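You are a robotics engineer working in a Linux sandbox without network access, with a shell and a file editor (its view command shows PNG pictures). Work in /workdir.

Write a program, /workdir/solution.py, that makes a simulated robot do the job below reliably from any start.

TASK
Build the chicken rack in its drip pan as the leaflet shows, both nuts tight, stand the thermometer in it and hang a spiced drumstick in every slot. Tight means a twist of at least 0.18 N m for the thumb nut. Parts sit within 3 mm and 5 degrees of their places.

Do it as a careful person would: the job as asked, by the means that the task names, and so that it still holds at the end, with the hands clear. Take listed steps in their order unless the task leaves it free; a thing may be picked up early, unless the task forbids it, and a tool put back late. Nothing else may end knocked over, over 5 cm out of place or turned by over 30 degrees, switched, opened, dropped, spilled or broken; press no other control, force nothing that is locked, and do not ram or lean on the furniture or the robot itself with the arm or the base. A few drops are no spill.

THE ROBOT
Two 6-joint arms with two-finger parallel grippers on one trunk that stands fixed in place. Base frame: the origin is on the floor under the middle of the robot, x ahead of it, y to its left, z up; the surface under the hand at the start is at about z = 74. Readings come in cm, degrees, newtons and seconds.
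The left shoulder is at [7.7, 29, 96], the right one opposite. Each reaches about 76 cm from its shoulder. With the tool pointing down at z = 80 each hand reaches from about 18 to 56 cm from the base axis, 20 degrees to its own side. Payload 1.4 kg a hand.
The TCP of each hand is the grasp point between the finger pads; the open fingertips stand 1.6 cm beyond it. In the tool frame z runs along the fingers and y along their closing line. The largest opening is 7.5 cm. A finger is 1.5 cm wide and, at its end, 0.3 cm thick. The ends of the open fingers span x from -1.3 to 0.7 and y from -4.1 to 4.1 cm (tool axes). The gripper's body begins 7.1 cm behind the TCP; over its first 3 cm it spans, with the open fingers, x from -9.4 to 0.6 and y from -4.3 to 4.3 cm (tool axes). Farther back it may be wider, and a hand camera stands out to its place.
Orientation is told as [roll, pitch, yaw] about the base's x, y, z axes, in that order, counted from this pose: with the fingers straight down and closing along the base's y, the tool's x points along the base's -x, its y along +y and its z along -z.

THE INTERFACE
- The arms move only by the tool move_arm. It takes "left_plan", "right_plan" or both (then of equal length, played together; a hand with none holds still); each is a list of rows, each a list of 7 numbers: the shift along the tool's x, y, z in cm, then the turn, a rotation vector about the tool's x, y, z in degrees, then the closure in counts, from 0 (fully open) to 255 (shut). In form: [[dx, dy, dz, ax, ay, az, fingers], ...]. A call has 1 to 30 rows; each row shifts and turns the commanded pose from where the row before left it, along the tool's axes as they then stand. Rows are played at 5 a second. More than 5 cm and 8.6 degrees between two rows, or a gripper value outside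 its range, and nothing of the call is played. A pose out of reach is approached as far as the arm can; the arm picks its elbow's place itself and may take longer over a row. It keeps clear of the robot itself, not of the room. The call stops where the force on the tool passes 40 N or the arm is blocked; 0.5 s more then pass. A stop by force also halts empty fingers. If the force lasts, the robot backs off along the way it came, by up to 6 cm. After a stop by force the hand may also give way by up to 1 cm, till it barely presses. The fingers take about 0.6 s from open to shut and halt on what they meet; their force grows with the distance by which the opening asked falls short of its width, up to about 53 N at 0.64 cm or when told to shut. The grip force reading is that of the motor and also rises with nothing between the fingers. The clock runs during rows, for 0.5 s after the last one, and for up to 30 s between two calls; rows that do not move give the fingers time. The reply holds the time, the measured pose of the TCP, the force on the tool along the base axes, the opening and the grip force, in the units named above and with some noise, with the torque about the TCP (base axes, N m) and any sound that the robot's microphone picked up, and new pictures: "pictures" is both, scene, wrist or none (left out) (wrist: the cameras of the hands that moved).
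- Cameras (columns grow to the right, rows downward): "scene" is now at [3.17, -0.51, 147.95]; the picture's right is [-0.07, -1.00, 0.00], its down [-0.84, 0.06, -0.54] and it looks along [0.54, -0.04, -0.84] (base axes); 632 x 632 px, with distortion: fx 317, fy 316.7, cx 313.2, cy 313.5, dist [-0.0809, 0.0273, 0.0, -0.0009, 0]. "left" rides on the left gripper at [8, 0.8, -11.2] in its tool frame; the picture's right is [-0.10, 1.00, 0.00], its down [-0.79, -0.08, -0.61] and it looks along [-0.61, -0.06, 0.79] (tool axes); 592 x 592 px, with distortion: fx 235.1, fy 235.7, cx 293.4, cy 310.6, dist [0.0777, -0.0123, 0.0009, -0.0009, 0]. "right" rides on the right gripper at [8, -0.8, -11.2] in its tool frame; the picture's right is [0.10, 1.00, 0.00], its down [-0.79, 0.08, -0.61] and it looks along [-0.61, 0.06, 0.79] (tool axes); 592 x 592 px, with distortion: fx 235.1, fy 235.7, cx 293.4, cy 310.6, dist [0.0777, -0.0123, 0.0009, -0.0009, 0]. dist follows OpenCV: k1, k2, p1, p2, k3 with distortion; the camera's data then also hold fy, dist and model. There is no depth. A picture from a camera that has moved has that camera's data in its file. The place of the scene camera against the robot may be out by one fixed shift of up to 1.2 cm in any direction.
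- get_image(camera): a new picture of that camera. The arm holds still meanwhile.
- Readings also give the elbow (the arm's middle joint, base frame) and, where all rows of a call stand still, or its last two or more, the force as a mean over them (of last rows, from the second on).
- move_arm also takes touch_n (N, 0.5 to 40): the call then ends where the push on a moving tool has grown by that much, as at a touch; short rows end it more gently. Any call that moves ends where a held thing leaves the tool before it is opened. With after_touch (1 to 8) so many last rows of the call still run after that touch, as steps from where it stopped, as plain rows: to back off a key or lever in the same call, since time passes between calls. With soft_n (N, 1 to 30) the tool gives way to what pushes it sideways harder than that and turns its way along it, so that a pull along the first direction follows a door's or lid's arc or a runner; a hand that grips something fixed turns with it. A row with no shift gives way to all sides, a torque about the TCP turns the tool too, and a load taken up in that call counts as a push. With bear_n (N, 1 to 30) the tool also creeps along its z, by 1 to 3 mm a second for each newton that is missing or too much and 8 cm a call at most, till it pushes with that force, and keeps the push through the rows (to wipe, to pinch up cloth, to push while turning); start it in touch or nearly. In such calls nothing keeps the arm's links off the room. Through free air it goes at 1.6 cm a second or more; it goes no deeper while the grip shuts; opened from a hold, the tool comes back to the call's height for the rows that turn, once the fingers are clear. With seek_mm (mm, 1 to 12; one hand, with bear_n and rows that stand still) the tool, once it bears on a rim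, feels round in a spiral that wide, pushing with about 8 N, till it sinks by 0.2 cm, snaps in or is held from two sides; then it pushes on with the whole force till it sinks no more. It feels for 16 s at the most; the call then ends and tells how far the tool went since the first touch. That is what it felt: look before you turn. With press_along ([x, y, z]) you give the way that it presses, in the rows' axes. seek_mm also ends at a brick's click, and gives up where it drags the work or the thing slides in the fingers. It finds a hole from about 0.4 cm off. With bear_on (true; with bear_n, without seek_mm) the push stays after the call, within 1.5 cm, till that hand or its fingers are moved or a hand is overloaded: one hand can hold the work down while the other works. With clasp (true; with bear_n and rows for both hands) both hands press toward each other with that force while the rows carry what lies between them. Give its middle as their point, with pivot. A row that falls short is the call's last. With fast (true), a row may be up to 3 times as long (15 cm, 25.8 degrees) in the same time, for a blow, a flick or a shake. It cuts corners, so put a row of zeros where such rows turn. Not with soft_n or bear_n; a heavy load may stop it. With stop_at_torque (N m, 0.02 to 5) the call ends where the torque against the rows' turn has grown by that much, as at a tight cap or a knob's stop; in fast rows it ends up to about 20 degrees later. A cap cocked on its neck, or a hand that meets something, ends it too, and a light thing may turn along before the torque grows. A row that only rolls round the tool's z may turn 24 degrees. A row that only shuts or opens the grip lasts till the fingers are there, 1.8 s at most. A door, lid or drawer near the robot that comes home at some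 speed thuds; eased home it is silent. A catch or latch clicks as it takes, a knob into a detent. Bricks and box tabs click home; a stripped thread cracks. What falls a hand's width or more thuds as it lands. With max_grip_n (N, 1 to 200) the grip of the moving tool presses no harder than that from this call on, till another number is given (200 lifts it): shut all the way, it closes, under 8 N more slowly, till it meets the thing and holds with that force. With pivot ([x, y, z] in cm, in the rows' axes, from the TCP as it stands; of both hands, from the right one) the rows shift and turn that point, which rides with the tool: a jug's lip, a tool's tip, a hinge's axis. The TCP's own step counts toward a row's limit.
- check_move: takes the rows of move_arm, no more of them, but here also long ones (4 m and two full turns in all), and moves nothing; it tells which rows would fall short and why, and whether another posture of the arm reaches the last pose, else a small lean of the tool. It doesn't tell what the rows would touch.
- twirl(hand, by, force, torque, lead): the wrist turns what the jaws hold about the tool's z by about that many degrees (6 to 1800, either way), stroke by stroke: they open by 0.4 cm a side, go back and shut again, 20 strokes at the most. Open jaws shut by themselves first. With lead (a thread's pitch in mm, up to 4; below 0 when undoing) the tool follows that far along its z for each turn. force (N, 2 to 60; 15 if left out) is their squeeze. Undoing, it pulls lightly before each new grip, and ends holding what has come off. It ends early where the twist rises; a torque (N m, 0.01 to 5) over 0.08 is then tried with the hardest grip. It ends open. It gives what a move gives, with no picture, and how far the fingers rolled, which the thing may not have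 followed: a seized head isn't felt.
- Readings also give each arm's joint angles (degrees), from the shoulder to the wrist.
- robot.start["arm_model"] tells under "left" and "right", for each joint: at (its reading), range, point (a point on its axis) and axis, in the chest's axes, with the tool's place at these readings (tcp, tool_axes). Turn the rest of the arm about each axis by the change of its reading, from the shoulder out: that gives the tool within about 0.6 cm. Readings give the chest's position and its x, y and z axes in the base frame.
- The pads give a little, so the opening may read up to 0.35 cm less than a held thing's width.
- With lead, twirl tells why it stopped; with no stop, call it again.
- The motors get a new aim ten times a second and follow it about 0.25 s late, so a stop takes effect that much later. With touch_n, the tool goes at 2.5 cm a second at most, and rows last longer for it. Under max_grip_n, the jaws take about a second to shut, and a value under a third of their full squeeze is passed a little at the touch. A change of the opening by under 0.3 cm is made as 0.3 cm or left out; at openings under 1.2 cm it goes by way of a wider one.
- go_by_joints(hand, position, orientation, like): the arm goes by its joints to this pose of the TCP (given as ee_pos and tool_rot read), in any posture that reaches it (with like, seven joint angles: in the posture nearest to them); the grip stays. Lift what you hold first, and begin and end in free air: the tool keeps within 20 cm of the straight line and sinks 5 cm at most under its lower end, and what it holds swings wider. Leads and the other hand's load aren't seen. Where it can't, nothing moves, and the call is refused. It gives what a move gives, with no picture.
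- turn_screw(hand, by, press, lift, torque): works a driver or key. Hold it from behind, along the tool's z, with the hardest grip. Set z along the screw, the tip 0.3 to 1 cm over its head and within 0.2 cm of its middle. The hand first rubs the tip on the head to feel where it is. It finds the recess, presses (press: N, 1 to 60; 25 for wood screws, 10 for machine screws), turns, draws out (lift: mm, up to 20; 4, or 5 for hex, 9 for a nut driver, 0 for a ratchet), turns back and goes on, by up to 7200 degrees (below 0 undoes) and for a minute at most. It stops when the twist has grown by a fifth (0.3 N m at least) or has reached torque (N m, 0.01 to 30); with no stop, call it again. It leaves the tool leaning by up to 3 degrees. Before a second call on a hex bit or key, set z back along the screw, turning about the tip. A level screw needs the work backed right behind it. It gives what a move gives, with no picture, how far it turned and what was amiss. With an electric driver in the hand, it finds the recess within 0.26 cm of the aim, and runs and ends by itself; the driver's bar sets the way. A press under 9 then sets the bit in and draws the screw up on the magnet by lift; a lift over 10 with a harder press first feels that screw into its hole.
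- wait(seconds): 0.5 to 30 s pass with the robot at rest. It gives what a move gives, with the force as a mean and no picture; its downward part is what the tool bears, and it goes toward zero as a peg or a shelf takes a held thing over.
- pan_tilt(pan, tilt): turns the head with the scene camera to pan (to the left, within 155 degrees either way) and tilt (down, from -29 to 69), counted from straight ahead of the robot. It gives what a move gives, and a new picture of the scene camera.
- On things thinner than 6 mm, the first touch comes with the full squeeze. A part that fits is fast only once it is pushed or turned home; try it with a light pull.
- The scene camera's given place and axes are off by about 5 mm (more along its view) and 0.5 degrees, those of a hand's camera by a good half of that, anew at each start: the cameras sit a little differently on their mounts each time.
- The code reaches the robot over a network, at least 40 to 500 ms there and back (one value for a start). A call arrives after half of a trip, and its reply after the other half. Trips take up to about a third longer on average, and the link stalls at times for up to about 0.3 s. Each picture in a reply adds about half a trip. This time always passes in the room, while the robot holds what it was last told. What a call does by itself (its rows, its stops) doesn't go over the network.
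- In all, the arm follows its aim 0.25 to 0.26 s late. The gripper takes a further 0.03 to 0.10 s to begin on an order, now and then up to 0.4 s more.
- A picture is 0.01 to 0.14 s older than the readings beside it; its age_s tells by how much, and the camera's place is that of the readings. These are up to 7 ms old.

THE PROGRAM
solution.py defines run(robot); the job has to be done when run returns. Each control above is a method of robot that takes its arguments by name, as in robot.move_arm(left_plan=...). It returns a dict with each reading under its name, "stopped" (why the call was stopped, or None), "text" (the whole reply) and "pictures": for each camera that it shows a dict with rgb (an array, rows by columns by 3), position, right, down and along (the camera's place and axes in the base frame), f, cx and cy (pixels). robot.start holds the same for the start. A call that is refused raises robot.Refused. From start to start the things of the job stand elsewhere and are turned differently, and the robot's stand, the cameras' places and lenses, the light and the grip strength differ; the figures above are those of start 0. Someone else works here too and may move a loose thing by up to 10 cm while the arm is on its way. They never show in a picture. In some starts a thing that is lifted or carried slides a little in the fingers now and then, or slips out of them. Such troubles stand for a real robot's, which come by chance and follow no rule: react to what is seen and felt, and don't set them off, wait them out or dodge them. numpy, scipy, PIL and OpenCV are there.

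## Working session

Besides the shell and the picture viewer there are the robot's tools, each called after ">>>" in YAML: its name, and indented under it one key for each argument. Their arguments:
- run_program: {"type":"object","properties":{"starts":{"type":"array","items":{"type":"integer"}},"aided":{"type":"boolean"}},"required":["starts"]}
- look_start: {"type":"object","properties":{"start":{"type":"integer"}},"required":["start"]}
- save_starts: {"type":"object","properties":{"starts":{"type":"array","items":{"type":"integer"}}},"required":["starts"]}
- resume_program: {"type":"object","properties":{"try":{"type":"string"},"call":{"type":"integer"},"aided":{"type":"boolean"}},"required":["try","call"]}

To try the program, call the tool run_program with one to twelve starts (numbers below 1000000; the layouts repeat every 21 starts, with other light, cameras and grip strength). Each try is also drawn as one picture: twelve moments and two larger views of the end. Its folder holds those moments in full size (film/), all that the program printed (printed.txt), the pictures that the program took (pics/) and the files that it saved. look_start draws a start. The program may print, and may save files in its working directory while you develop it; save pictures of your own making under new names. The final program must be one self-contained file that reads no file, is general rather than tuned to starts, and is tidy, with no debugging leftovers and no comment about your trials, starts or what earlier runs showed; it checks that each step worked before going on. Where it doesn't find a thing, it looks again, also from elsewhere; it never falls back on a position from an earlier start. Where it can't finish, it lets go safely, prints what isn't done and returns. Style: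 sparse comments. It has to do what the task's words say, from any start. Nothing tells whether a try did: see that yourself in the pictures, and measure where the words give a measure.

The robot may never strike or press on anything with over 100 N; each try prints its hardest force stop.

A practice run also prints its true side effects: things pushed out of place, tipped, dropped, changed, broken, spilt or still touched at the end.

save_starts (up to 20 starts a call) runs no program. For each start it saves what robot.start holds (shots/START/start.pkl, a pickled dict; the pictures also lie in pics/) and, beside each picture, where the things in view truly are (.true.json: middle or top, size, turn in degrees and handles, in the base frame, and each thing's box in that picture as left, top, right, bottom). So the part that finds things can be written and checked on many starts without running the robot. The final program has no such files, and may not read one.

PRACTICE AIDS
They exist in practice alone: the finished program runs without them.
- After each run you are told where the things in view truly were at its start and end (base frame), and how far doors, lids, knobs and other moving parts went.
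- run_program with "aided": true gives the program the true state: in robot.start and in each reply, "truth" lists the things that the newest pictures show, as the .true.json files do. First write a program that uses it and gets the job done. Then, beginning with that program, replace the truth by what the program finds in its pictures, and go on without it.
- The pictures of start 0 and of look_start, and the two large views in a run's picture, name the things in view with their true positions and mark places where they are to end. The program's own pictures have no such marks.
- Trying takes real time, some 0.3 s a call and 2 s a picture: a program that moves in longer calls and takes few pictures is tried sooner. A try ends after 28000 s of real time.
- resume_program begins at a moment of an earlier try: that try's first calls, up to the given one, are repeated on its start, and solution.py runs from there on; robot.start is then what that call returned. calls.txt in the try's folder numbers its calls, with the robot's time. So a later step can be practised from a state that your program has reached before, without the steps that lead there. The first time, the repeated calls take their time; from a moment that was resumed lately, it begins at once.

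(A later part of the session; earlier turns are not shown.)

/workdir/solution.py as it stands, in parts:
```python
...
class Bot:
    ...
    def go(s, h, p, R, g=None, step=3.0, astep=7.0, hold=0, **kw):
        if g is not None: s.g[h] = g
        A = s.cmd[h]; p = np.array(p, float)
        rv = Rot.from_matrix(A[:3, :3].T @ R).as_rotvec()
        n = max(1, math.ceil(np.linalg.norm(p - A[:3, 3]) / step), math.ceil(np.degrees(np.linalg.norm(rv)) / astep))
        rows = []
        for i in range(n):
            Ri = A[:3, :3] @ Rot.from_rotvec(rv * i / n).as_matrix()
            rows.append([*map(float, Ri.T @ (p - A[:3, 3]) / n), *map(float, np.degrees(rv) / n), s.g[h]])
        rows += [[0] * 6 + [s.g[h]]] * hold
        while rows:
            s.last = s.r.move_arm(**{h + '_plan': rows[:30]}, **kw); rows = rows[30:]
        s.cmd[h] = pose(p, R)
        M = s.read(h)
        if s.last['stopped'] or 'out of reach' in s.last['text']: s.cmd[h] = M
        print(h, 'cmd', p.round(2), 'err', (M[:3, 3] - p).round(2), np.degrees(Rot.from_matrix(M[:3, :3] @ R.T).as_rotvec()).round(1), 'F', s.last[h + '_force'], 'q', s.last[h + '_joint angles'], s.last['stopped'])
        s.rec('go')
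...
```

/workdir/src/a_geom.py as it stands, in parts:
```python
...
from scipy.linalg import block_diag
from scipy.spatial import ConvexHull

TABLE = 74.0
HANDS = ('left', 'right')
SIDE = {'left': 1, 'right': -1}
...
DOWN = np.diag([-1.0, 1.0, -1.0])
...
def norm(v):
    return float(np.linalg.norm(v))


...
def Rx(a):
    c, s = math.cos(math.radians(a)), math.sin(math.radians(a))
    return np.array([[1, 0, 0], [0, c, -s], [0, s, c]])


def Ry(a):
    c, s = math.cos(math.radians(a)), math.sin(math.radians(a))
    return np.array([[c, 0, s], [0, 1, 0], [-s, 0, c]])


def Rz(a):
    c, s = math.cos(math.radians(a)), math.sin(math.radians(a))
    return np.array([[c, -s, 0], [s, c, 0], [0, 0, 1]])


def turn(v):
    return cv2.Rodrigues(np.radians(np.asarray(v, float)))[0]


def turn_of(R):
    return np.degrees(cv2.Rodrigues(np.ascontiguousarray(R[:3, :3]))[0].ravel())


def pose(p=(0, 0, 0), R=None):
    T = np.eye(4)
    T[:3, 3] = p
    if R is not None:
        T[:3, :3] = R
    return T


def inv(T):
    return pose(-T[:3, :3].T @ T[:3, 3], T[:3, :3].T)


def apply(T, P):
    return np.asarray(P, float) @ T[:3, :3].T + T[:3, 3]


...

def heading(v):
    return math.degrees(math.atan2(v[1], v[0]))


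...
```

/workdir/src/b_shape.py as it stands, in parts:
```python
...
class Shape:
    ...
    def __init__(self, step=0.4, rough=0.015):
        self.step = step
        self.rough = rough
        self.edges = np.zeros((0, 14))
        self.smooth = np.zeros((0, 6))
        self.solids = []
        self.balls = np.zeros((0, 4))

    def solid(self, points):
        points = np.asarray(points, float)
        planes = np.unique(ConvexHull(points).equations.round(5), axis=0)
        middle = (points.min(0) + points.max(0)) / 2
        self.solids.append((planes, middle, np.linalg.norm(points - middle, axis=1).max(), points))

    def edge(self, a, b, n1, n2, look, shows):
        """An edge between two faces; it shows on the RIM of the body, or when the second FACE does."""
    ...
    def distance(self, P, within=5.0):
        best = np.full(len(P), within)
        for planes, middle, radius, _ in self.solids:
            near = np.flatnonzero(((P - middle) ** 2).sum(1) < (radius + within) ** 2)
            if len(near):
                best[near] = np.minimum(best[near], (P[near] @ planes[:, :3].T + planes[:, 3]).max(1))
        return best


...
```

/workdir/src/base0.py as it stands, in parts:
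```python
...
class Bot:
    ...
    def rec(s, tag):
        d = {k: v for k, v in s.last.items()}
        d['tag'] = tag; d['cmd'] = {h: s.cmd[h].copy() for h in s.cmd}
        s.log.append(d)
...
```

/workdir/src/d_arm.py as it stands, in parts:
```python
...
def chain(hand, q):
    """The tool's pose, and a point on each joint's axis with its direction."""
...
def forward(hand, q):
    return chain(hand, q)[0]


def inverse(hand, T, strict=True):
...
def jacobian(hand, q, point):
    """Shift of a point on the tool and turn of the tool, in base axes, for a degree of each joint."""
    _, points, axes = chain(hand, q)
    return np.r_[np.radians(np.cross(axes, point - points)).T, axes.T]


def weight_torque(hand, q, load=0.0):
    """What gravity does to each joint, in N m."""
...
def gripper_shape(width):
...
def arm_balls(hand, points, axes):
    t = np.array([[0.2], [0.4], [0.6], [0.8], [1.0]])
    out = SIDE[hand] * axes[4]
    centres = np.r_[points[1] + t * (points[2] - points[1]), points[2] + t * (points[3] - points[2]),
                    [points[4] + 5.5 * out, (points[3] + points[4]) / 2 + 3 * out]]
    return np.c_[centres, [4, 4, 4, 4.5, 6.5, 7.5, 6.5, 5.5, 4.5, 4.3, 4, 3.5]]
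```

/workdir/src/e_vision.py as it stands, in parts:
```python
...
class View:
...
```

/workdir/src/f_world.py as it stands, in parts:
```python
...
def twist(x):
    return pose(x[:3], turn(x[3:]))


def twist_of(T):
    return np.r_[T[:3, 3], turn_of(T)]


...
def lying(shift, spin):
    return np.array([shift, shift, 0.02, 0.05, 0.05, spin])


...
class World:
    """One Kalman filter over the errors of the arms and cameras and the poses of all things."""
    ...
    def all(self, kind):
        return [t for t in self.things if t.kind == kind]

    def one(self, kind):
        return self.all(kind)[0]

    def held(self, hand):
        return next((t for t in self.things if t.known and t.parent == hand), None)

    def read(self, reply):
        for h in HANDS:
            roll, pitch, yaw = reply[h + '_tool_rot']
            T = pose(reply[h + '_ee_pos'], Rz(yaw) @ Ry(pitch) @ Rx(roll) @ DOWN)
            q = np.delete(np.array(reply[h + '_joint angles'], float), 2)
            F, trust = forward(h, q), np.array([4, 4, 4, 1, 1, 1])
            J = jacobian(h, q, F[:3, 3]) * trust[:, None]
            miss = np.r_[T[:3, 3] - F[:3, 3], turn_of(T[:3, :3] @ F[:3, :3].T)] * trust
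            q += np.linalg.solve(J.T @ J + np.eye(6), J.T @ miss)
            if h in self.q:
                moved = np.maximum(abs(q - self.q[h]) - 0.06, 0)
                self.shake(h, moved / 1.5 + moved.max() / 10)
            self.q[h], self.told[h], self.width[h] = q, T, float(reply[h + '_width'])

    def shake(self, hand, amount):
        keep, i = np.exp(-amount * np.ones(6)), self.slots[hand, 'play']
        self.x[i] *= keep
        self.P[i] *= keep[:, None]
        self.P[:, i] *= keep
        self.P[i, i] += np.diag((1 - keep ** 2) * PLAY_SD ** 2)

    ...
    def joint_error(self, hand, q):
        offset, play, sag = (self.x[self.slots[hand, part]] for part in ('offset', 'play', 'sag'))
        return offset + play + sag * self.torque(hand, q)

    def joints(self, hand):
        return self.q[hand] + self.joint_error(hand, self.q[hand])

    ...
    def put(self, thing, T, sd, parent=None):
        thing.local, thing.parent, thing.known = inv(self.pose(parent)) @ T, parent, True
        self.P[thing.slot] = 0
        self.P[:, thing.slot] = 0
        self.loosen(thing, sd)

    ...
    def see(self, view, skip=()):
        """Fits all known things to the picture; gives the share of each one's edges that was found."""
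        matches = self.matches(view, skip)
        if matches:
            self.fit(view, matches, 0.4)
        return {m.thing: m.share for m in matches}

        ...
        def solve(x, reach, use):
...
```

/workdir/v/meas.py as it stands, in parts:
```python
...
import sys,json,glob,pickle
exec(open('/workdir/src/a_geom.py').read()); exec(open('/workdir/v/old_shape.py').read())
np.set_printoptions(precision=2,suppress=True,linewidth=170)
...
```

```bash
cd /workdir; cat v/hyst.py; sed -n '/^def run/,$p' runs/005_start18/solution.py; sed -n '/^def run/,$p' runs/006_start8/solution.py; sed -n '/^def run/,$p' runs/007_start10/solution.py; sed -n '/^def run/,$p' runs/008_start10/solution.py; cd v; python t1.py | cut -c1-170
```

```text
from meas import *
from m_up import drum
exec(open('m_pan.py').read().split('if __name__')[0])
R=pickle.load(open('../runs/006_start8/rec.pkl','rb'))
q0=R[0][0]
for i in list(range(0,63,3))+list(range(64,79,2)):
    r=R[i]; print(i,r[0]-q0,'meas-cmd',r[1]-r[0],r[2])
print()
for i in (91,111,131): r=R[i]; print(i,'meas-cmd',r[1]-r[0],r[2])
par,_=pickle.load(open('up.pkl','rb')); d=drum(par)
p=pan(dict(cr=1.15,rz=1.9,c=13.42,a=1.47,a2=1.82,a3=1.8,g=1.47,e=5.42,f=.32,h=1,b=5.08,b2=5.44))[0][0]
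L=pickle.load(open('../runs/006_start8/log.pkl','rb'))
objs=[(p,pose((42.4,-2.9,74),Rz(1)))]+[(d,pose(t['centre'],Rz(t['yaw'])@Rx(96))) for t in L[0]['truth'] if 'drum' in t['name']]
for f in sorted(glob.glob('../runs/006_start8/pics/*right.png'))[1:]:
    v=V(f); coarse(v,objs[:1]); refine(v,objs,use=lambda o:(o[:,9]>=0)&(o[:,10]!=3)); report(v)
def run(robot):
    b = Bot(robot)
    b.rec('start')
    def tour(h, L):
        for c, o, pic in L:
            R = rpy(*o); p = camat(c, R)
            if ik(h, pose(p, R)) is None:
                print('unreachable', c, o); continue
            b.go(h, p, R, hold=2 if pic else 0)
            if pic: b.pic(h, pic)
    tour('left', [((20, 48, 110), (0, 0, 0), '')])
    tour('right', [((30, -10, 104), (0, -20, 0), ''), ((46, -8, 97), (0, -55, 10), 'leaf'), ((46, -16, 97), (0, -55, 0), 'leaf'),
                   ((40, -6, 100), (0, -40, 10), ''), ((34, -4, 97), (0, -15, 0), 'pan'), ((22, -4, 87), (0, -30, 0), 'pan'), ((20, -7, 86), (0, -30, 0), 'pan'),
                   ((38, -7, 86), (0, -25, 0), 'pan'), ((24, -14, 88), (0, -30, 60), 'pan'), ((24, -20, 100), (0, -20, 0), ''),
                   ((27, -29, 100), (0, -35, -40), 'up'), ((34, -33, 100), (0, -40, -40), 'up'), ((37, -43, 100), (0, -40, -10), 'up'), ((42, -43, 100), (0, -40, -10), 'up'),
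                   ((20, -44, 101), (0, -35, -30), 'up'), ((24, -30, 101), (0, -35, -80), 'up'), ((22, -22, 100), (0, -20, -50), ''), ((25, -24, 92), (0, -20, -50), 'up'), 
                   ((33, -28, 90), (0, -25, -10), 'up'), ((40, -30, 90), (0, -25, 0), 'up'), ((48, -31, 88), (0, -35, 0), 'up'), ((54, -31, 87), (0, -35, -10), 'up'), ((58, -34, 86), (0, -38, -20), 'up'),((48, -31, 88), (0, -35, 0), ''), ((30, -28, 92), (0, -25, 10), '')])
    b.save()
def run(robot):
    b = Bot(robot)
    np.set_printoptions(precision=2, suppress=True, linewidth=200)
    b.go('left', (25, 48, 100), rpy(0, 0, 0))
    h = 'right'
    rec = []
    import io, contextlib
    def goq(q, hold=0):
        T = fk(h, q)
        with contextlib.redirect_stdout(io.StringIO()):
            b.go(h, T[:3, 3], T[:3, :3], hold=hold)
        rec.append((q.copy(), ik(h, b.read(h)), b.last['right_force'], b.last['right_ft_torque'], b.last['time']))
    for p, o in [((42, -5, 86), (0, -25, 10)), ((30, -5, 88), (0, 0, 0))]:
        b.go(h, p, rpy(*o), hold=2)
        q = ik(h, b.cmd[h])
        for i in range(3): goq(q, 3)
        for sgn, n in ((1, 10), (-1, 20), (1, 20), (-1, 10)):
            for i in range(n):
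                q = q + sgn * np.array([.08, .08, .1, .3, .3, .3])
                goq(q)
                if i % 5 == 4: b.pic(h)
        for j in (0, 3, 4, 5):
            for sgn in (1, -1):
                goq(q + sgn * 10 * np.eye(6)[j]); goq(q, 1); b.pic(h)
    pickle.dump(rec, open('rec.pkl', 'wb'))
    b.save()
def run(robot):
    b = Bot(robot)
    b.go('left', (25, 48, 100), rpy(0, 0, 0))
    r = robot.pan_tilt(pan=-15, tilt=45); print(r['pictures']['scene']['position'])
    h = 'right'
    b.go(h, (40, -15, 105), rpy(0, -40, 10))
    for q, g in [((35, -15, 100, 0, 110, 90), 0), ((35, -15, 100, 0, 110, 90), 255), ((35, -15, 100, 0, 110, 0), 255), ((35, -15, 100, 0, 110, 0), 0), ((35, -15, 100, 0, 110, -90), 0),
                 ((20, -25, 105, -25, 150, -100), 0), ((20, -25, 105, -25, 150, 60), 255), ((20, -25, 105, -25, 150, -30), 255), ((20, -25, 105, -25, 150, -30), 0)]:
        T = fk(h, np.array(q, float))
        b.go(h, T[:3, 3], T[:3, :3], g=g, hold=4)
        b.pic('scene'); print(b.last['right_width'])
    b.go(h, (40, -15, 105), rpy(0, -40, 10))
    b.go(h, (56, -3, 90), rpy(0, -40, 20))
    b.go(h, (50, -3, 82), rpy(0, -10, 0))
    for g in (0, 60, 120, 180, 220, 255):
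        b.go(h, (50, -3, 82), rpy(0, -10, 0), g=g, hold=4); b.pic(h); print(g, b.last['right_width'], b.last['right_grasp_force'])
    b.save()
def run(robot):
    b = Bot(robot)
    import io, contextlib
    with contextlib.redirect_stdout(io.StringIO()):
        R = rpy(0, -50, -45); b.go('left', camat((29, 6, 93), R), R)
        h = 'right'
        b.go(h, (40, -20, 100), rpy(0, 0, 0))
        for p, y, g in [((44, -11, 84), 45, 0), ((44, -11, 84), 45, 255), ((44, -11, 84), 0, 0), ((44, -11, 84), -45, 0), ((44, -11, 84), -45, 255), ((44, -11, 92), -45, 0), ((44, -11, 92), 45, 0)]:
            b.go(h, p, rpy(0, 0, y), g=g, hold=4)
            b.pic('left')
    b.save()
0.9443570562933586 [ 0.08  0.01 -0.06  0.05  0.05 -0.11]
0.9006810997086593 [-0.05  0.06  0.26 -0.05 -0.07 -0.04]
r 0.12s inn [-0.04  0.02 -0.09] [ 0.28  0.24 -0.13] play [-0.    0.    0.    0.   -0.01  0.01] le10
r 0.10s inn [-0.07 -0.01 -0.03] [ 0.09  0.16 -0.01] play [ 0.    0.    0.    0.01 -0.03  0.04] le8
r 0.23s inn [ 0.45 -0.49  0.59] [-0.13  0.04 -0.45] play [-0.33 -0.   -0.01  0.11  0.24 -0.07] pa9 ra9 th6 dr9 dr8 dr10 dr10 dr9 bo9 bo6 le9
r 0.19s inn [ 0.05 -0.61 -0.25] [-0.46 -0.06 -0.28] play [-0.41  0.07  0.16 -0.06  0.15 -0.28] pa8 ra7 th8 dr8 dr7 dr9 dr5 dr6 dr8 bo10 bo10 le7
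r 0.22s inn [-0.08 -0.12 -0.12] [-0.19  0.01  0.14] play [-0.14  0.05  0.13 -0.12  0.08 -0.26] pa8 ra6 th8 dr7 dr7 dr10 dr6 dr5 dr6 dr8 bo10 bo10 bl10 le10
r 0.13s inn [-0.02  0.12  0.16] [ 0.03 -0.14  0.02] play [ 0.1  -0.09 -0.07  0.1   0.02  0.06] pa9 dr9 bo10 bo4 le8
r 0.17s inn [ 0.23 -0.48 -0.12] [-0.37  0.15 -0.38] play [-0.6  -0.02  0.15  0.19  0.08 -0.29] pa9 br1 ra7 dr10 dr5 dr8 dr8 bo7 le10
r 0.18s inn [ 0.21  0.51 -0.16] [ 0.76 -0.25  0.41] play [ 0.51  0.11  0.02 -0.17 -0.51  0.48] up8 up8 th8 dr9 dr10 dr9 bo10 bl6 le10
r 0.14s inn [0.17 0.51 0.03] [ 0.68 -0.34  0.22] play [ 0.47 -0.03 -0.04  0.07 -0.56  0.6 ] up9 th8 dr10 dr8 bo10 bl8 le9
r 0.12s inn [0.12 0.52 0.07] [ 0.87 -0.16  0.14] play [ 0.34 -0.05 -0.03  0.07 -0.47  0.61] up7 th9 dr8 bo9 bl10 le10
r 0.09s inn [0.03 0.16 0.03] [ 0.49 -0.09 -0.22] play [ 0.08 -0.02 -0.01  0.02 -0.29  0.57] th9 dr8 bo9 le10
r 0.15s inn [ 0.27  0.45 -0.09] [ 0.79 -0.3   0.13] play [ 0.53  0.1   0.05  0.   -0.36  0.74] up9 up8 th8 dr8 dr7 bo9 bl8 le9
r 0.13s inn [ 0.16  0.17 -0.15] [ 0.54 -0.28 -0.07] play [ 0.13  0.1   0.05 -0.06 -0.4   0.44] up9 up8 th10 bl7
r 0.18s inn [0.23 0.16 0.1 ] [ 0.02 -0.28  0.25] play [ 0.35 -0.01 -0.22 -0.04  0.02  0.12] up8 up9 dr10 dr10 dr10 dr8 dr8 bo9 bl8 le8
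r 0.14s inn [ 0.05 -0.09  0.13] [ 0.02 -0.18 -0.16] play [-0.13 -0.16 -0.05  0.06 -0.02  0.02] pa10 up8 th7 dr9 dr9 dr8 bo9 bl8 le10
r 0.13s inn [0.08 0.13 0.11] [ 0.04 -0.17 -0.  ] play [ 0.13 -0.06 -0.09 -0.01  0.01  0.14] up7 th9 dr9 dr8 bo10 bl9 le10
r 0.10s inn [0.04 0.23 0.01] [ 0.14 -0.09  0.12] play [ 0.21  0.01 -0.02 -0.08 -0.07  0.16] th9 dr9 bo9 le8
r 0.07s inn [0.12 0.39 0.11] [ 0.33 -0.31  0.28] play [ 0.26 -0.03 -0.05 -0.18 -0.26  0.19] th6 le1
l 0.19s inn [ 0.26 -0.06  0.47] [-0.89 -1.77 -0.11] play [-0.02 -0.03  0.01 -0.02 -0.04 -0.02] pa8 br10 ra9 dr8 dr10 dr9 dr8 bo8 le9
l 0.14s inn [-0.02  0.06 -0.04] [ 0.02  0.02 -0.08] play [-0.05  0.01  0.03 -0.02 -0.03 -0.07] pa8 br10 ra9 dr8 dr10 dr9 bo10 le10
l 0.13s inn [-0.11  0.2  -0.11] [-0.01  0.16  0.14] play [-0.16  0.01  0.08 -0.01 -0.03 -0.05] br10 ra9 dr9 bo7 le10
l 0.08s inn [-0.12  0.09 -0.15] [-0.2   0.3  -0.03] play [-0.11  0.02  0.06  0.09 -0.16 -0.03] ra9
l 0.13s inn [ 0.02 -0.12 -0.11] [-0.14  0.03 -0.12] play [ 0.06  0.08  0.03 -0.08 -0.13  0.01] br10 ra9 dr10 dr9 bo5 le10
l 0.11s inn [ 0.03 -0.14 -0.06] [-0.22 -0.14 -0.04] play [ 0.08  0.05  0.03 -0.09 -0.2   0.08] br9 ra9 bo10
l 0.15s inn [-0.02  0.03 -0.04] [-0.05  0.04  0.02] play [-0.07  0.06 -0.01 -0.02 -0.06 -0.06] br10 ra9 dr10 dr8 bo10 le10
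l 0.18s inn [-0.04  0.19  0.06] [0.38 0.01 0.29] play [-0.12 -0.09  0.    0.06  0.33  0.03] pa9 up9 br9 ra9 dr8 dr8 dr9 dr7 dr8 bo9 bo8 bl8
l 0.20s inn [ 0.03 -0.01  0.04] [ 0.18 -0.02  0.08] play [ 0.1  -0.02 -0.08  0.13  0.24  0.1 ] pa9 br9 ra8 dr10 dr9 dr8 dr7 dr6 dr10 bo10 bo10 le7
l 0.19s inn [-0.01 -0.16  0.05] [ 0.12 -0.13 -0.21] play [ 0.29 -0.06 -0.02  0.02  0.2   0.02] pa8 br9 ra8 dr8 dr9 dr8 dr8 bo9 le9
l 0.22s inn [ 0.17 -0.12  0.14] [ 0.05 -0.5   0.05] play [ 0.24 -0.04 -0.09 -0.23  0.37  0.08] pa8 br9 ra9 th8 dr8 dr8 dr7 dr6 dr9 dr7 bo10 bo9 le7
l 0.21s inn [-0.03  0.   -0.06] [ 0.52 -0.14 -0.2 ] play [ 0.24  0.03  0.01  0.01  0.43 -0.05] pa8 up6 dr7 dr10 dr9 dr8 dr8 dr8 bo10 bo10 le9
r 0.08s inn [ 0.09 -0.27 -0.05] [-0.26  0.05 -0.33] play [-0.21  0.02  0.02  0.03  0.16 -0.15] le7
r 0.02s inn [0. 0. 0.] [0. 0. 0.] play [-0.  0.  0.  0.  0. -0.] 
r 0.02s inn [0. 0. 0.] [0. 0. 0.] play [-0.  0.  0.  0.  0. -0.] 
r 0.09s inn [ 0.13 -0.37 -0.06] [-0.19  0.07 -0.43] play [-0.28  0.03  0.02  0.03  0.16 -0.09] le10
r 0.18s inn [ 0.21 -0.32  0.15] [-0.47 -0.34 -0.17] play [-0.27 -0.11 -0.22  0.16  0.57 -0.12] pa9 up8 dr9 dr9 dr9 dr10 dr10 bo9 bo6 bl7 le9
r 0.16s inn [ 0.26 -0.39  0.  ] [-0.64 -0.07 -0.2 ] play [-0.47  0.11 -0.07  0.18  0.51 -0.29] pa9 up6 up8 dr8 dr6 dr8 dr4 dr9 bo7 bo9 le10
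r 0.16s inn [ 0.27 -0.31  0.02] [-0.45 -0.14 -0.16] play [-0.53  0.08 -0.05  0.08  0.59 -0.38] pa9 up7 dr8 dr4 dr8 dr7 bo6 bo9 le10
r 0.18s inn [ 0.08 -0.01  0.14] [-0.23 -0.24  0.15] play [ 0.07 -0.12 -0.12  0.1   0.29 -0.1 ] pa9 up9 dr7 dr8 dr9 dr9 dr9 bo10 le10
r 0.19s inn [ 0.31 -0.48 -0.11] [-0.57 -0.25 -0.3 ] play [-0.62 -0.02  0.25 -0.01  0.41 -0.49] pa9 br8 ra9 dr6 dr8 dr6 dr9 dr7 dr8 bo10 bo7 le10
r 0.18s inn [ 0.24  0.16 -0.06] [ 0.35 -0.6   0.23] play [ 0.26 -0.01  0.04 -0.46 -0.32  0.1 ] up8 up9 th8 dr10 dr10 dr10 bo8 bl8
r 0.12s inn [ 0.22  0.24 -0.14] [ 0.58 -0.44  0.29] play [ 0.33  0.03  0.11 -0.16 -0.62  0.32] up9 up9 th10 bl7
r 0.17s inn [ 0.21  0.36 -0.09] [ 0.74 -0.37  0.27] play [ 0.4   0.01  0.09  0.11 -0.57  0.5 ] up8 up8 th6 dr10 dr10 dr9 bo10 bl9 le9
r 0.14s inn [ 0.07  0.18 -0.08] [ 0.52 -0.21 -0.04] play [ 0.14  0.02  0.07  0.09 -0.57  0.49] up9 up8 th8 bo10 bl8 le9
r 0.08s inn [ 0.08  0.24 -0.06] [ 0.52 -0.17  0.04] play [ 0.15 -0.03  0.04  0.16 -0.36  0.45] up10 th8 bl10
r 0.11s inn [ 0.23  0.28 -0.1 ] [ 0.57 -0.66  0.15] play [ 0.17 -0.06  0.12  0.41 -0.5   0.34] up8 up8 th8 bl6
r 0.08s inn [ 0.11  0.01 -0.03] [-0.02 -0.56 -0.3 ] play [-0.1  -0.04  0.03 -0.14 -0.29  0.37] up9
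r 0.09s inn [ 0.41 -0.03  0.1 ] [-0.18 -1.07  0.88] play [ 0.47 -0.11 -0.21 -0.22 -0.95  0.07] up7
r 0.09s inn [ 0.02  0.09 -0.06] [0.28 0.02 0.23] play [ 0.47 -0.1  -0.11  0.12 -0.62 -0.07] up7
s 0.04s inn [0. 0. 0.] [0. 0. 0.] play [ 0.  0.  0.  0.  0. -0.] 
left offset [-0.38 -1.19  0.33 -0.79 -0.99 -0.49] [0.09 0.22 0.3  0.2  0.13 0.22]
left sag [0.   0.05 0.13 0.26 0.37 0.  ] [0.   0.02 0.07 0.23 0.29 0.  ]
left mount [ 0.08  0.02 -0.14 -0.09  0.03 -0.13] [0.05 0.04 0.04 0.11 0.15 0.15]
right offset [-0.56  0.58 -0.79  1.3  -0.98  0.35] [0.06 0.13 0.27 0.15 0.1  0.21]
right sag [ 0.   -0.02  0.06  0.34  0.3   0.  ] [0.   0.01 0.05 0.17 0.28 0.  ]
right mount [ 0.02  0.03  0.32 -0.13 -0.29 -0.16] [0.04 0.03 0.04 0.09 0.14 0.15]
[('board', array([ 39.74, -25.69,  74.01])), ('board', array([38.02, 18.48, 74.04])), ('block', array([ 49.92, -40.99,  73.99])), ('leaflet', array([ 59.99, -11.9 ,  74.0
```

```bash
cd /workdir/v; cat > t2.py <<'E'
from lib import *
R=pickle.load(open('../runs/006_start8/rec.pkl','rb'))
A=[];B=[]
for qc,qm,F,M,t in R:
    T=forward('right',qm); J=jacobian('right',qm,T[:3,3]); J[:3]*=180/math.pi/100
    A.append(np.radians(qc-qm)); B.append(-J.T@np.r_[F,M])
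A=np.array(A);B=np.array(B)
for j in range(6):
    p=np.polyfit(A[:,j],B[:,j],1); print(j,p,np.std(np.polyval(p,A[:,j])-B[:,j]))
print(np.diff([r[4] for r in R])[:12])
for i in range(0,64,2): print(i,R[i][1]-R[0][0],R[i][0]-R[i][1],R[i][2])
for i in range(63,79): print(i,R[i][1]-R[0][0],R[i][0]-R[i][1],R[i][2])
E
python t2.py; python - <<'E'
import pickle
d=pickle.load(open('/workdir/shots/0/start.pkl','rb'))
print(d.keys()); print([ (j['range']) for j in d['arm_model']['right']['joints']] if 'joints' in d['arm_model']['right'] else d['arm_model']['right'])
E
```

```text
0 [6.96 0.02] 0.20005302650842222
1 [ 0.98 -0.03] 0.21709509729341764
2 [19.27  0.04] 0.28350502041775805
3 [ 8.41 -0.03] 0.18992985538650595
4 [-0.54 -0.01] 0.08655538128309322
5 [1.1  0.01] 0.03766072884125219
[1.5 1.4 0.8 0.8 0.8 0.8 0.9 0.9 0.8 0.9 0.9 0.8]
0 [-0.11 -1.13  1.08  0.77 -0.64 -0.52] [ 0.11  1.13 -1.08 -0.77  0.64  0.52] [-1.2, -1.0, -1.1]
2 [-0.09 -1.08  0.95  0.85 -0.63 -0.5 ] [ 0.09  1.08 -0.95 -0.85  0.63  0.5 ] [-1.6, -1.4, 0.0]
4 [-0.04 -1.05  0.99  0.76  0.06  0.  ] [ 0.2   1.21 -0.79 -0.16  0.54  0.6 ] [-0.9, -0.2, 0.2]
6 [-0.02 -0.67  0.87  1.02  0.66  0.67] [ 0.34  0.99 -0.47  0.18  0.54  0.53] [-1.2, -0.8, -0.9]
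8 [ 0.06 -0.59  0.94  1.36  1.2   1.2 ] [ 0.42  1.07 -0.34  0.44  0.6   0.6 ] [-0.6, -1.7, -0.3]
10 [ 0.21 -0.59  0.95  1.7   1.64  1.59] [ 0.43  1.23 -0.15  0.7   0.76  0.81] [0.2, -0.6, 0.6]
12 [ 0.4  -0.16  0.82  2.49  2.42  2.44] [0.4  0.96 0.18 0.51 0.58 0.56] [-0.3, -0.4, 0.2]
14 [ 0.51 -0.15  0.91  2.56  2.5   2.58] [ 0.13  0.79 -0.11 -0.16 -0.1  -0.18] [-1.2, -0.5, 0.7]
16 [ 0.48 -0.17  0.92  2.5   2.37  2.45] [-0.    0.65 -0.32 -0.7  -0.57 -0.65] [-0.2, -0.5, 0.1]
18 [ 0.39 -0.18  0.87  2.15  2.04  2.18] [-0.07  0.5  -0.47 -0.95 -0.84 -0.98] [-1.0, 0.4, 0.0]
20 [ 0.27 -0.15  0.86  1.67  1.18  1.24] [-0.11  0.31 -0.66 -1.07 -0.58 -0.64] [-1.3, -0.3, -0.7]
22 [ 0.23 -0.15  0.77  0.83  0.69  0.76] [-0.23  0.15 -0.77 -0.83 -0.69 -0.76] [-0.8, -1.0, 0.4]
24 [ 0.14 -0.22  0.65  0.12 -0.01  0.14] [-0.3   0.06 -0.85 -0.72 -0.59 -0.74] [-1.0, -1.4, 0.6]
26 [ 0.1  -0.28  0.13 -0.63 -0.76 -0.6 ] [-0.42 -0.04 -0.53 -0.57 -0.44 -0.6 ] [-0.1, 0.0, -0.3]
28 [ 0.06 -0.2  -0.06 -0.71 -1.21 -1.03] [-0.54 -0.28 -0.54 -1.09 -0.59 -0.77] [-0.5, 1.3, -0.1]
30 [-0.06 -0.28 -0.02 -1.7  -1.54 -1.41] [-0.58 -0.36 -0.78 -0.7  -0.86 -0.99] [-0.9, 0.7, -1.0]
32 [-0.23 -0.3  -0.17 -1.97 -2.38 -2.18] [-0.57 -0.5  -0.83 -1.03 -0.62 -0.82] [-1.3, -0.2, -0.2]
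34 [-0.23 -0.26 -0.31 -2.17 -2.32 -2.15] [-0.41 -0.38 -0.49 -0.23 -0.08 -0.25] [0.3, -0.1, -0.1]
36 [-0.22 -0.24 -0.38 -2.07 -2.18 -2.04] [-0.26 -0.24 -0.22  0.27  0.38  0.24] [0.1, 0.4, -0.1]
38 [-0.18 -0.18 -0.34 -1.95 -1.92 -1.97] [-0.14 -0.14 -0.06  0.75  0.72  0.77] [0.7, 0.1, -0.4]
40 [-0.07 -0.22 -0.39 -1.13 -1.18 -1.29] [-0.09  0.06  0.19  0.53  0.58  0.69] [0.1, -0.2, 0.5]
42 [-0.06 -0.21 -0.26 -0.96 -0.72 -0.96] [0.06 0.21 0.26 0.96 0.72 0.96] [0.8, 0.4, 0.0]
44 [-0.01 -0.24 -0.08 -0.17 -0.1  -0.28] [0.17 0.4  0.28 0.77 0.7  0.88] [1.0, 0.2, 0.7]
46 [ 0.11 -0.13 -0.17  0.54  0.52  0.41] [0.21 0.45 0.57 0.66 0.68 0.79] [-0.2, 0.4, -0.1]
48 [ 0.16 -0.08 -0.18  1.13  1.11  0.95] [0.32 0.56 0.78 0.67 0.69 0.85] [-0.8, -1.0, 0.3]
50 [ 0.17 -0.16  0.08  1.64  1.59  1.37] [0.47 0.8  0.72 0.76 0.81 1.03] [-0.4, 0.5, -0.1]
52 [ 0.32 -0.08  0.37  2.11  2.31  2.23] [0.48 0.88 0.63 0.89 0.69 0.77] [0.7, 1.0, 0.1]
54 [ 0.38 -0.05  0.49  2.47  2.38  2.29] [ 0.26  0.69  0.31 -0.07  0.02  0.11] [-0.3, -0.5, -0.2]
56 [ 0.37 -0.05  0.54  2.37  2.29  2.27] [ 0.11  0.53  0.06 -0.57 -0.49 -0.47] [-0.4, -0.6, 0.1]
58 [ 0.29 -0.06  0.53  2.2   1.96  2.06] [ 0.03  0.38 -0.13 -1.   -0.76 -0.86] [-0.8, -1.0, 0.0]
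60 [ 0.11 -0.07  0.6   1.27  0.92  1.17] [ 0.05  0.23 -0.4  -0.67 -0.32 -0.57] [-0.5, -0.6, -0.1]
62 [ 0.18 -0.06  0.51  0.59  0.77  0.91] [-0.18  0.06 -0.51 -0.59 -0.77 -0.91] [-0.1, -0.9, 0.7]
63 [9.7  0.07 0.18 0.37 0.37 0.76] [ 0.3  -0.07 -0.18 -0.37 -0.37 -0.76] [-1.4, -0.4, 0.1]
64 [ 0.07 -0.03  0.43  0.15  0.2   0.53] [-0.07  0.03 -0.43 -0.15 -0.2  -0.53] [-0.9, 0.3, 0.1]
65 [-9.5  -0.14  0.64  0.05  0.22  0.38] [-0.5   0.14 -0.64 -0.05 -0.22 -0.38] [-0.6, -0.8, 0.2]
66 [-0.15 -0.08  0.48  0.05  0.23  0.49] [ 0.15  0.08 -0.48 -0.05 -0.23 -0.49] [-1.1, 0.4, 0.0]
67 [-0.15 -0.04  0.37  8.2   0.1   0.57] [ 0.15  0.04 -0.37  1.8  -0.1  -0.57] [0.9, 0.7, 0.4]
68 [-0.08  0.01  0.29  1.61  0.23  0.56] [ 0.08 -0.01 -0.29 -1.61 -0.23 -0.56] [-0.4, -0.2, 0.3]
69 [-0.12 -0.05  0.4  -8.    0.34  0.47] [ 0.12  0.05 -0.4  -2.   -0.34 -0.47] [-0.3, -0.1, -0.5]
70 [-0.14 -0.06  0.37 -1.1   0.23  0.44] [ 0.14  0.06 -0.37  1.1  -0.23 -0.44] [-0.2, 0.5, 0.2]
71 [-0.05 -0.08  0.35 -0.18  8.05  0.54] [ 0.05  0.08 -0.35  0.18  1.95 -0.54] [-1.0, -1.8, 0.2]
72 [-0.03 -0.07  0.31 -0.21  0.8   0.53] [ 0.03  0.07 -0.31  0.21 -0.8  -0.53] [-0.4, -0.6, -0.9]
73 [-0.05 -0.06  0.37 -0.44 -8.63  0.46] [ 0.05  0.06 -0.37  0.44 -1.37 -0.46] [-0.2, -0.6, 0.9]
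74 [-0.12 -0.06  0.41 -0.4  -1.07  0.43] [ 0.12  0.06 -0.41  0.4   1.07 -0.43] [-0.5, 0.3, 0.0]
75 [-0.09 -0.    0.32 -0.31 -0.45  7.83] [ 0.09  0.   -0.32  0.31  0.45  2.17] [-0.8, -0.5, 0.2]
76 [-0.14 -0.05  0.31 -0.28 -0.5   1.14] [ 0.14  0.05 -0.31  0.28  0.5  -1.14] [-0.3, -1.2, -0.3]
77 [-0.14  0.01  0.2  -0.22 -0.39 -8.58] [ 0.14 -0.01 -0.2   0.22  0.39 -1.42] [-0.8, 0.5, 0.5]
78 [-0.04 -0.05  0.23 -0.22 -0.31 -0.86] [ 0.04  0.05 -0.23  0.22  0.31  0.86] [0.0, -0.3, 0.2]
dict_keys(['stopped', 'text', 'time', 'left_ee_pos', 'left_tool_rot', 'left_force', 'left_ft_torque', 'left_width', 'left_grasp_force', 'left_joint angles', 'left_elbow', 'right_ee_pos', 'right_tool_rot', 'right_force', 'right_ft_torque', 'right_width', 'right_grasp_force', 'right_joint angles', 'right_elbow', 'chest position', 'chest axes', 'head pan, tilt', 'pictures', 'arm_model'])
{'at': [23.49, 3.43, 0.0, 92.4, 84.1, 89.47, 23.15], 'range': [[-148.0, 173.0], [-88.0, 118.0], [0.0, 0.0], [2.0, 175.0], [-88.0, 88.0], [2.0, 178.0], [-118.0, 118.0]], 'point': [[6.0, -30.0, -4.09], [7.83, -29.2, 0.0], [7.83, -29.2, 0.0], [9.28, -28.57, 26.35], [32.19, -18.61, 29.83], [35.83, -17.04, 22.44], [32.19, -18.58, 18.91]], 'axis': [[0.0, 0.0, 1.0], [-0.3986, 0.9171, 0.0], [0.0, 0.0, 0.0], [-0.3986, 0.9171, 0.0], [-0.3986, 0.9171, 0.0], [-0.9171, -0.3986, -0.0014], [-0.0024, 0.009, -1.0]], 'slides': [False, False, False, False, False, False, False], 'tcp': [27.76, -18.49, 5.82], 'tool_axes': [[-1.0, -0.0059, 0.0024], [-0.0059, 0.9999, 0.0091], [-0.0024, 0.009, -1.0]]}
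```

```bash
cd /workdir; cat > src/g_motion.py <<'E'

# ---------------------------------------------------------------- moving

FRICTION = np.array([0.45, 1.0, 0.7, 0.65, 0.6, 0.65])
STIFFNESS = np.radians([80, 80, 80, 10, 10, 10])
LEVER = np.radians([45, 45, 35, 24, 18, 10])
MARGIN = 3.0


class Trouble(Exception):
    """A step did not work and has to be tried afresh."""


def between(A, B, t):
    return pose(A[:3, 3] + t * (B[:3, 3] - A[:3, 3]), turn(t * turn_of(B[:3, :3] @ A[:3, :3].T)) @ A[:3, :3])


def gap(A, B, point=(0, 0, 0)):
    """The shift of a point and the turn, in base axes, that lead from one pose to another."""
    return np.r_[apply(B, point) - apply(A, point), turn_of(B[:3, :3] @ A[:3, :3].T)]


def eased(n):
    return 0.5 - 0.5 * np.cos(np.linspace(0, math.pi, n + 1)[1:])


class Arm:
    """Moves one arm between true poses, allowing for its errors and for the friction of its soft joints."""

    def __init__(self, robot, world, hand):
        self.robot, self.world, self.hand = robot, world, hand
        self.other = HANDS[hand == 'left']
        self.aim = world.told[hand]
        self.closure = 0
        self.friction = FRICTION.copy()
        self.bias = np.zeros(6)
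        self.reply = robot.start

    @property
    def q(self):
        return self.world.joints(self.hand)

    @property
    def tool(self):
        return self.world.pose(self.hand)

    @property
    def load(self):
        return self.world.held(self.hand)

    @property
    def width(self):
        return self.world.width[self.hand]

    @property
    def force(self):
        return np.array(self.reply[self.hand + '_force'])

    def balls(self, hand, q, own):
        T, points, axes = chain(hand, q)
        return np.r_[arm_balls(hand, points, axes), np.c_[apply(T, own[:, :3]), own[:, 3]]]

    def clearance(self, path, width=None, skip=(), load=None):
        """The least room about the arm at each posture; load is a thing and its pose in the hand."""
        own = gripper_shape(round(self.width if width is None else width, 1)).balls
        if load:
            own = np.r_[own, np.c_[apply(load[1], load[0].shape.balls[:, :3]), load[0].shape.balls[:, 3]]]
            skip = (*skip, load[0])
        balls = np.array([self.balls(self.hand, q, own) for q in path])
        P, r = balls[..., :3].reshape(-1, 3), balls[..., 3].ravel()
        room = STAND.distance(P, 12).reshape(len(path), -1)
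        room[:, :3] = 12
        room = room.ravel()
        for t in self.world.things:
            if t.known and t not in skip and t.parent != self.hand:
                T = self.world.pose(t)
                near = np.flatnonzero(((P - T[:3, 3]) ** 2).sum(1) < (t.shape.extent + r + MARGIN + 1) ** 2)
                if len(near):
                    room[near] = np.minimum(room[near], t.shape.distance(apply(inv(T), P[near]), 12))
        theirs = self.balls(self.other, self.world.joints(self.other), gripper_shape(OPEN).balls[::2])
        room = np.minimum(room, (cdist(P, theirs[:, :3]) - theirs[:, 3] - 2.5).min(1))
        return np.minimum((room - r).reshape(len(path), -1).min(1), MARGIN + 1)

    def route(self, goal):
        """Postures that lead to the goal by straight moves of the joints, clear of everything."""
        ends, rng = np.array([self.q, goal]), self.world.rng
        load = self.load and (self.load, self.load.local)
        room = self.clearance(ends, load=load)

        def free(a, b):
            Q = np.linspace(a, b, 2 + int(norm((b - a) * LEVER) / 1.5))
            away = np.linalg.norm((Q[:, None] - ends) * LEVER, axis=2)
            need = (np.minimum(0.7 * room, room - 0.1) + 0.12 * away).min(1)
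            return (self.clearance(Q, load=load) >= np.minimum(need, MARGIN)).all()

        def nearest(tree, q):
            return min(tree, key=lambda branch: norm((branch[-1] - q) * LEVER))

        if free(*ends):
            return [goal]
        trees = [[[ends[0]]], [[goal]]]
        for i in range(900):
            mine, other = trees[i % 2], trees[1 - i % 2]
            aim = ends[0] + rng.random() * (goal - ends[0]) + rng.normal([0, -15, -5, 0, 0, 0], min(8 + i / 4, 35))
            branch = nearest(mine, aim)
            step = np.clip(aim, *LIMITS.T) - branch[-1]
            q = branch[-1] + step * min(1, rng.choice([5, 12, 30]) / (norm(step * LEVER) + 1e-6))
            if free(branch[-1], q):
                mine.append(branch + [q])
                rest = nearest(other, q)
                if free(q, rest[-1]):
                    path, short = (mine[-1] + rest[::-1])[::-1 if i % 2 else 1], []
                    while len(path) > 1:
                        path = path[next(k for k in range(len(path) - 1, 0, -1) if k == 1 or free(path[0], path[k])):]
                        short.append(path[0])
                    return short
        raise Trouble('no free way for the %s arm' % self.hand)

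    def call(self, control, **arguments):
        try:
            self.reply = getattr(self.robot, control)(**arguments)
        except self.robot.Refused as refusal:
            raise Trouble(str(refusal)) from None
        self.world.read(self.reply)
        cut_short = self.reply['stopped'] or ('out of reach' in self.reply['text'] and 'out of reach')
        if cut_short or control not in ('move_arm', 'wait'):
            self.aim = self.world.told[self.hand]
        return cut_short

    def play(self, aims, rest=0, **options):
        rows = []
        for T in aims:
            step = twist_of(inv(self.aim) @ T)
            n = max(1, math.ceil(max(norm(step[:3]) / 4.9, norm(step[3:]) / 8.5)))
            rows += [np.r_[turn(-step[3:] * k / n) @ step[:3], step[3:]] / n for k in range(n)]
            self.aim = T
        rows = [[*map(float, row), self.closure] for row in rows + [np.zeros(6)] * rest]
        for k in range(0, len(rows), 30):
            stopped = self.call('move_arm', **{self.hand + '_plan': rows[k:k + 30]}, **options)
            if stopped:
                raise Trouble('the %s arm stopped: %s' % (self.hand, stopped))

    def spring(self, q, wrench=np.zeros(6), point=(0, 0, 0)):
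        """How far the aim has to lead each joint to bear the load and to give that force and torque."""
        J = jacobian(self.hand, q, apply(forward(self.hand, q), point))
        torque = J.T @ (wrench * np.repeat([0.573, 1], 3)) + weight_torque(self.hand, q) - self.world.torque(self.hand, q)
        return torque / STIFFNESS + self.bias

    def follow(self, path, rest=0, wrench=np.zeros(6), point=(0, 0, 0)):
        """Leads the joints through true postures, one for each row."""
        world, hand = self.world, self.hand
        q, told = world.q[hand], world.told[hand]
        frame = told @ inv(forward(hand, q))
        lead = inverse(hand, inv(frame) @ self.aim, False) - q - self.spring(q)
        lead, aims = np.clip(lead, -self.friction, self.friction), []
        for true in path:
            step = true - world.joint_error(hand, true) - q
            lead += (np.sign(step) * self.friction - lead) * (1 - np.exp(-abs(step) / 0.12))
            q = q + step
            aims.append(frame @ forward(hand, np.maximum(q + lead + self.spring(q, wrench, point), LIMITS[:, 0] - 3)))
        self.play(aims, rest)

    def travel(self, goal, rest=0):
        start = self.q
        for q in self.route(goal):
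            rows = max(abs(q - start).max() / 4.5, norm((q - start) * LEVER) / 2.8)
            stops = np.linspace(start, q, 2 + int(rows / 22))
            for a, b in zip(stops, stops[1:]):
                self.follow([a + t * (b - a) for t in eased(3 + int(rows / (len(stops) - 1)))], rest)
            start = q

    def look(self, skip=()):
        view = View(self.hand, self.robot.get_image(camera=self.hand)['pictures'][self.hand])
        self.world.note(self.hand, view.told @ inv(self.world.mount[self.hand]), self.world.q[self.hand], 0.1)
        return view, self.world.see(view, skip)

E
python - <<'E'
import re
p='/workdir/src/f_world.py'; s=open(p).read()
old=s[s.index('    def read(self, reply):'):s.index('    def shake(')]
new='''    def read(self, reply):
        for h in HANDS:
            roll, pitch, yaw = reply[h + '_tool_rot']
            T = pose(reply[h + '_ee_pos'], Rz(yaw) @ Ry(pitch) @ Rx(roll) @ DOWN)
            self.note(h, T, np.delete(np.array(reply[h + '_joint angles'], float), 2), 1)
            self.width[h] = float(reply[h + '_width'])

    def note(self, hand, T, q, weight):
        """Takes in the tool's pose as read, with joint angles that count by the given weight."""
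        F, trust = forward(hand, q), np.array([4, 4, 4, 1, 1, 1])
        J = jacobian(hand, q, F[:3, 3]) * trust[:, None]
        q = q + np.linalg.solve(J.T @ J + weight * np.eye(6), J.T @ (gap(F, T) * trust))
        if hand in self.q:
            moved = np.maximum(abs(q - self.q[hand]) - 0.06, 0)
            self.shake(hand, moved / 1.5 + moved.max() / 10)
        self.q[hand], self.told[hand] = q, T

'''
open(p,'w').write(s.replace(old,new))
p='/workdir/src/g_motion.py'; s=open(p).read()
geo=s[s.index('def between('):s.index('def eased(')]
open(p,'w').write(s.replace(geo,''))
p='/workdir/src/a_geom.py'; s=open(p).read()
s=s.replace('def heading(',geo+'def heading(').replace('from scipy.spatial import ConvexHull\n','from scipy.spatial import ConvexHull\nfrom scipy.spatial.distance import cdist\n')
open(p,'w').write(s)
p='/workdir/src/b_shape.py'; s=open(p).read()
s=s.replace("        self.balls = np.zeros((0, 4))\n","        self.balls = np.zeros((0, 4))\n        self.extent = 0.0\n")
s=s.replace("axis=1).max(), points))\n","axis=1).max(), points))\n        self.extent = max(self.extent, np.linalg.norm(points, axis=1).max())\n")
s=s.replace("best = np.full(len(P), within)","best = np.full(len(P), float(within))")
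open(p,'w').write(s)
E
cat > mk.sh <<'E'
#!/bin/bash
# mk.sh [extra files]: builds solution.py from src/[a-z]_*.py plus optional experiment files
cd /workdir; cat src/[a-z]_*.py "$@" > solution.py; python -c "import ast;ast.parse(open('/workdir/solution.py').read())"
E
chmod +x mk.sh; mkdir -p x
cat > x/dev.py <<'E'

# ---- development aids
import pickle, time, traceback
np.set_printoptions(precision=2, suppress=True, linewidth=190)
KIND={'drip pan':'pan','rack upright':'upright','cross brace':'brace','slotted rail':'rail','oven thermometer':'thermometer','spiced drumstick':'drumstick','thumb nut':'nut'}
MID={'pan':1,'upright':8.2,'brace':0,'rail':1,'thermometer':0,'drumstick':0,'nut':.9}
def true_pose(t):
    k=KIND[t['name']]
    R=Rz(t['yaw'])@Rx(t['tilt']) if k in('drumstick','thermometer') else Rz(t['yaw']+90)
    return k,pose(np.array(t['centre'])-R[:,2]*MID[k],R)
class Recorder:
    def __init__(s, robot):
        s.robot=robot; s.Refused=robot.Refused; s.start=robot.start; s.log=[('start',{},s.pack(robot.start))]
    def pack(s,r):
        r=dict(r)
        if r.get('pictures'): r['pictures']={c:{**p,'rgb':cv2.imencode('.png',np.asarray(p['rgb']),[cv2.IMWRITE_PNG_COMPRESSION,1])[1]} for c,p in r['pictures'].items()}
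        return r
    def __getattr__(s,name):
        def f(**kw):
            r=getattr(s.robot,name)(**kw); s.log.append((name,kw,s.pack(r))); s.last=r; return r
        return f
    def save(s): pickle.dump(s.log,open('log.pkl','wb'))
def room18(w,truth):
    for t in truth:
        k,T=true_pose(t); w.put(next(a for a in w.all(k) if not a.known),T,lying(.04,.3))
    w.put(w.one('leaflet'),pose((59.96,-11.95,74),Rz(3.03)),lying(.3,.5)); w.put(w.one('block'),pose((50,-41,74)),lying(.1,.5))
    w.put(w.all('board')[0],pose((40.0,-25.65,74),Rz(1)),lying(.3,.5)); w.put(w.all('board')[1],pose((38.2,18.4,74),Rz(-2.7)),lying(.3,.5)); w.put(w.one('table'),pose((53,-3,74)),lying(.5,.2))
E
cat > x/cal.py <<'E'
def run(robot):
    r=Recorder(robot); w=World(r.start); room18(w,r.start['truth']); A={h:Arm(r,w,h) for h in HANDS}; rng=np.random.default_rng(1); rec=[]
    try:
        park={'left':np.array([-50,-10,100,70,90,0.]),'right':np.array([-50,-10,100,70,90,0.])}
        A['left'].travel(park['left'])
        for h in ('right','left'):
            a=A[h]; n=0
            while n<30:
                q=rng.uniform([-25,-30,30,-60,45,-100],[65,70,145,80,135,100]); T=forward(h,q); C=T@w.mount[h]
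                if C[2,2]>-.5: continue
                d=(74-C[2,3])/C[2,2]; hit=C[:3,3]+d*C[:3,2]
                if not(18<d<36 and 26<hit[0]<54 and -42<hit[1]<36) or a.clearance([q])[0]<3: continue
                try: a.travel(q,2)
                except Trouble as e: print(e,a.reply['text'][:400]); continue
                r.get_image(camera=h); n+=1; print(h,q,a.q-q,a.force)
            a.travel(inverse(h,pose((40,-4,88),Rz(-SIDE[h]*20)@Ry(-20)@DOWN)),2); q0=a.q
            for i in range(90):
                qa=w.q[h].copy(); la=inverse(h,a.aim,False)-inverse(h,w.told[h],False)
                d=rng.uniform(0,1,6)**2*2*np.where(rng.normal(size=6)*2>a.q-q0,1,-1); n=1 if i<60 else 4
                a.follow([a.q+d*(k+1)/n for k in range(n)],2)
                rec.append((h,n,d,w.q[h]-qa,la,inverse(h,a.aim,False)-inverse(h,w.told[h],False)))
            a.travel(park[h])
        print(a.reply['text'])
    except Exception: print(traceback.format_exc())
    r.save(); pickle.dump(rec,open('rec.pkl','wb'))
E
./mk.sh x/dev.py x/cal.py
cat > v/fake.py <<'E'
# kinematic stand-in for the robot, to catch coding errors
import sys,pickle,importlib.util,numpy as np,time
from scipy.spatial.transform import Rotation as Rot
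sp=importlib.util.spec_from_file_location('s','/workdir/solution.py'); S=importlib.util.module_from_spec(sp); sp.loader.exec_module(S)
class Fake:
    class Refused(Exception): pass
    def __init__(s,start):
        s.start=start; s.r=dict(start); w=S.World(start); s.T=dict(w.told); s.mount=w.mount; s.n=0; s.rows=0
    def move_arm(s,**kw):
        s.n+=1
        for h in S.HANDS:
            for row in kw.get(h+'_plan',[]):
                assert S.norm(row[:3])<=5 and S.norm(row[3:6])<=8.6; s.rows+=1
                s.T[h]=s.T[h]@S.twist(np.array(row[:6])); s.r[h+'_width']=7.5*(1-row[6]/255)
            T=s.T[h]; s.r[h+'_ee_pos']=T[:3,3]; s.r[h+'_tool_rot']=Rot.from_matrix(T[:3,:3]@S.DOWN).as_euler('xyz',degrees=True); s.r[h+'_joint angles']=np.insert(S.inverse(h,T,False),2,0)
        return {**s.r,'pictures':{}}
    def get_image(s,camera):
        p=dict(s.start['pictures'][camera])
        if camera!='scene': C=s.T[camera]@s.mount[camera]; p.update(position=C[:3,3],right=C[:3,0],down=C[:3,1],along=C[:3,2])
        return {'pictures':{camera:p}}
if __name__=='__main__':
    import os; os.chdir('/tmp'); f=Fake(pickle.load(open('/workdir/runs/005_start18/log.pkl','rb'))[0]); t=time.time(); S.run(f); print(f.n,f.rows,time.time()-t)
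E
python v/fake.py | tail -25 | cut -c1-150
```

```text
left [ 23.06  25.05 105.46  59.82 115.48  61.32] [ 0.45  1.   -0.7   0.65  0.6   0.65] [-0.9  0.1  0.3]
left [ 29.35  22.79 103.51  53.75  85.28  67.65] [ 0.45 -1.   -0.69 -0.63 -0.6   0.65] [-0.9  0.1  0.3]
left [57.96 47.26 71.59 45.8  63.88 59.71] [ 0.45  1.   -0.7  -0.64 -0.6  -0.65] [-0.9  0.1  0.3]
left [10.81 48.5  71.08 61.59 54.77 67.22] [-0.45  0.89  0.59  0.64 -0.6   0.65] [-0.9  0.1  0.3]
time: 0.0
left_ee_pos: [30.84, 12.2, 95.49]
left_tool_rot: [-0.7, 0.0, -0.6]
left_force: [-0.9, 0.1, 0.3]
left_ft_torque: [0.01, 0.01, 0.01]
left_width: 7.5
left_grasp_force: 0.0
left_joint angles: [31.1, 15.3, 0.0, 92.9, 71.5, 89.4, 30.5]
left_elbow: [13.69, 25.4, 121.5]
right_ee_pos: [34.37, -19.32, 95.44]
right_tool_rot: [0.6, -0.1, 0.3]
right_force: [0.1, 0.5, 0.5]
right_ft_torque: [-0.07, 0.0, -0.02]
right_width: 7.5
right_grasp_force: 0.1
right_joint angles: [17.8, 15.9, 0.0, 92.2, 71.6, 89.4, 17.5]
right_elbow: [14.8, -27.19, 121.38]
chest position: [-0.01, 0.02, 96.01]
chest axes: [[1.0, -0.0002, 0.0], [0.0002, 1.0, 0.0], [0.0, 0.0, 1.0]]
head pan, tilt: [-10.5, 63.5]
271 2405 3.6277942657470703
```

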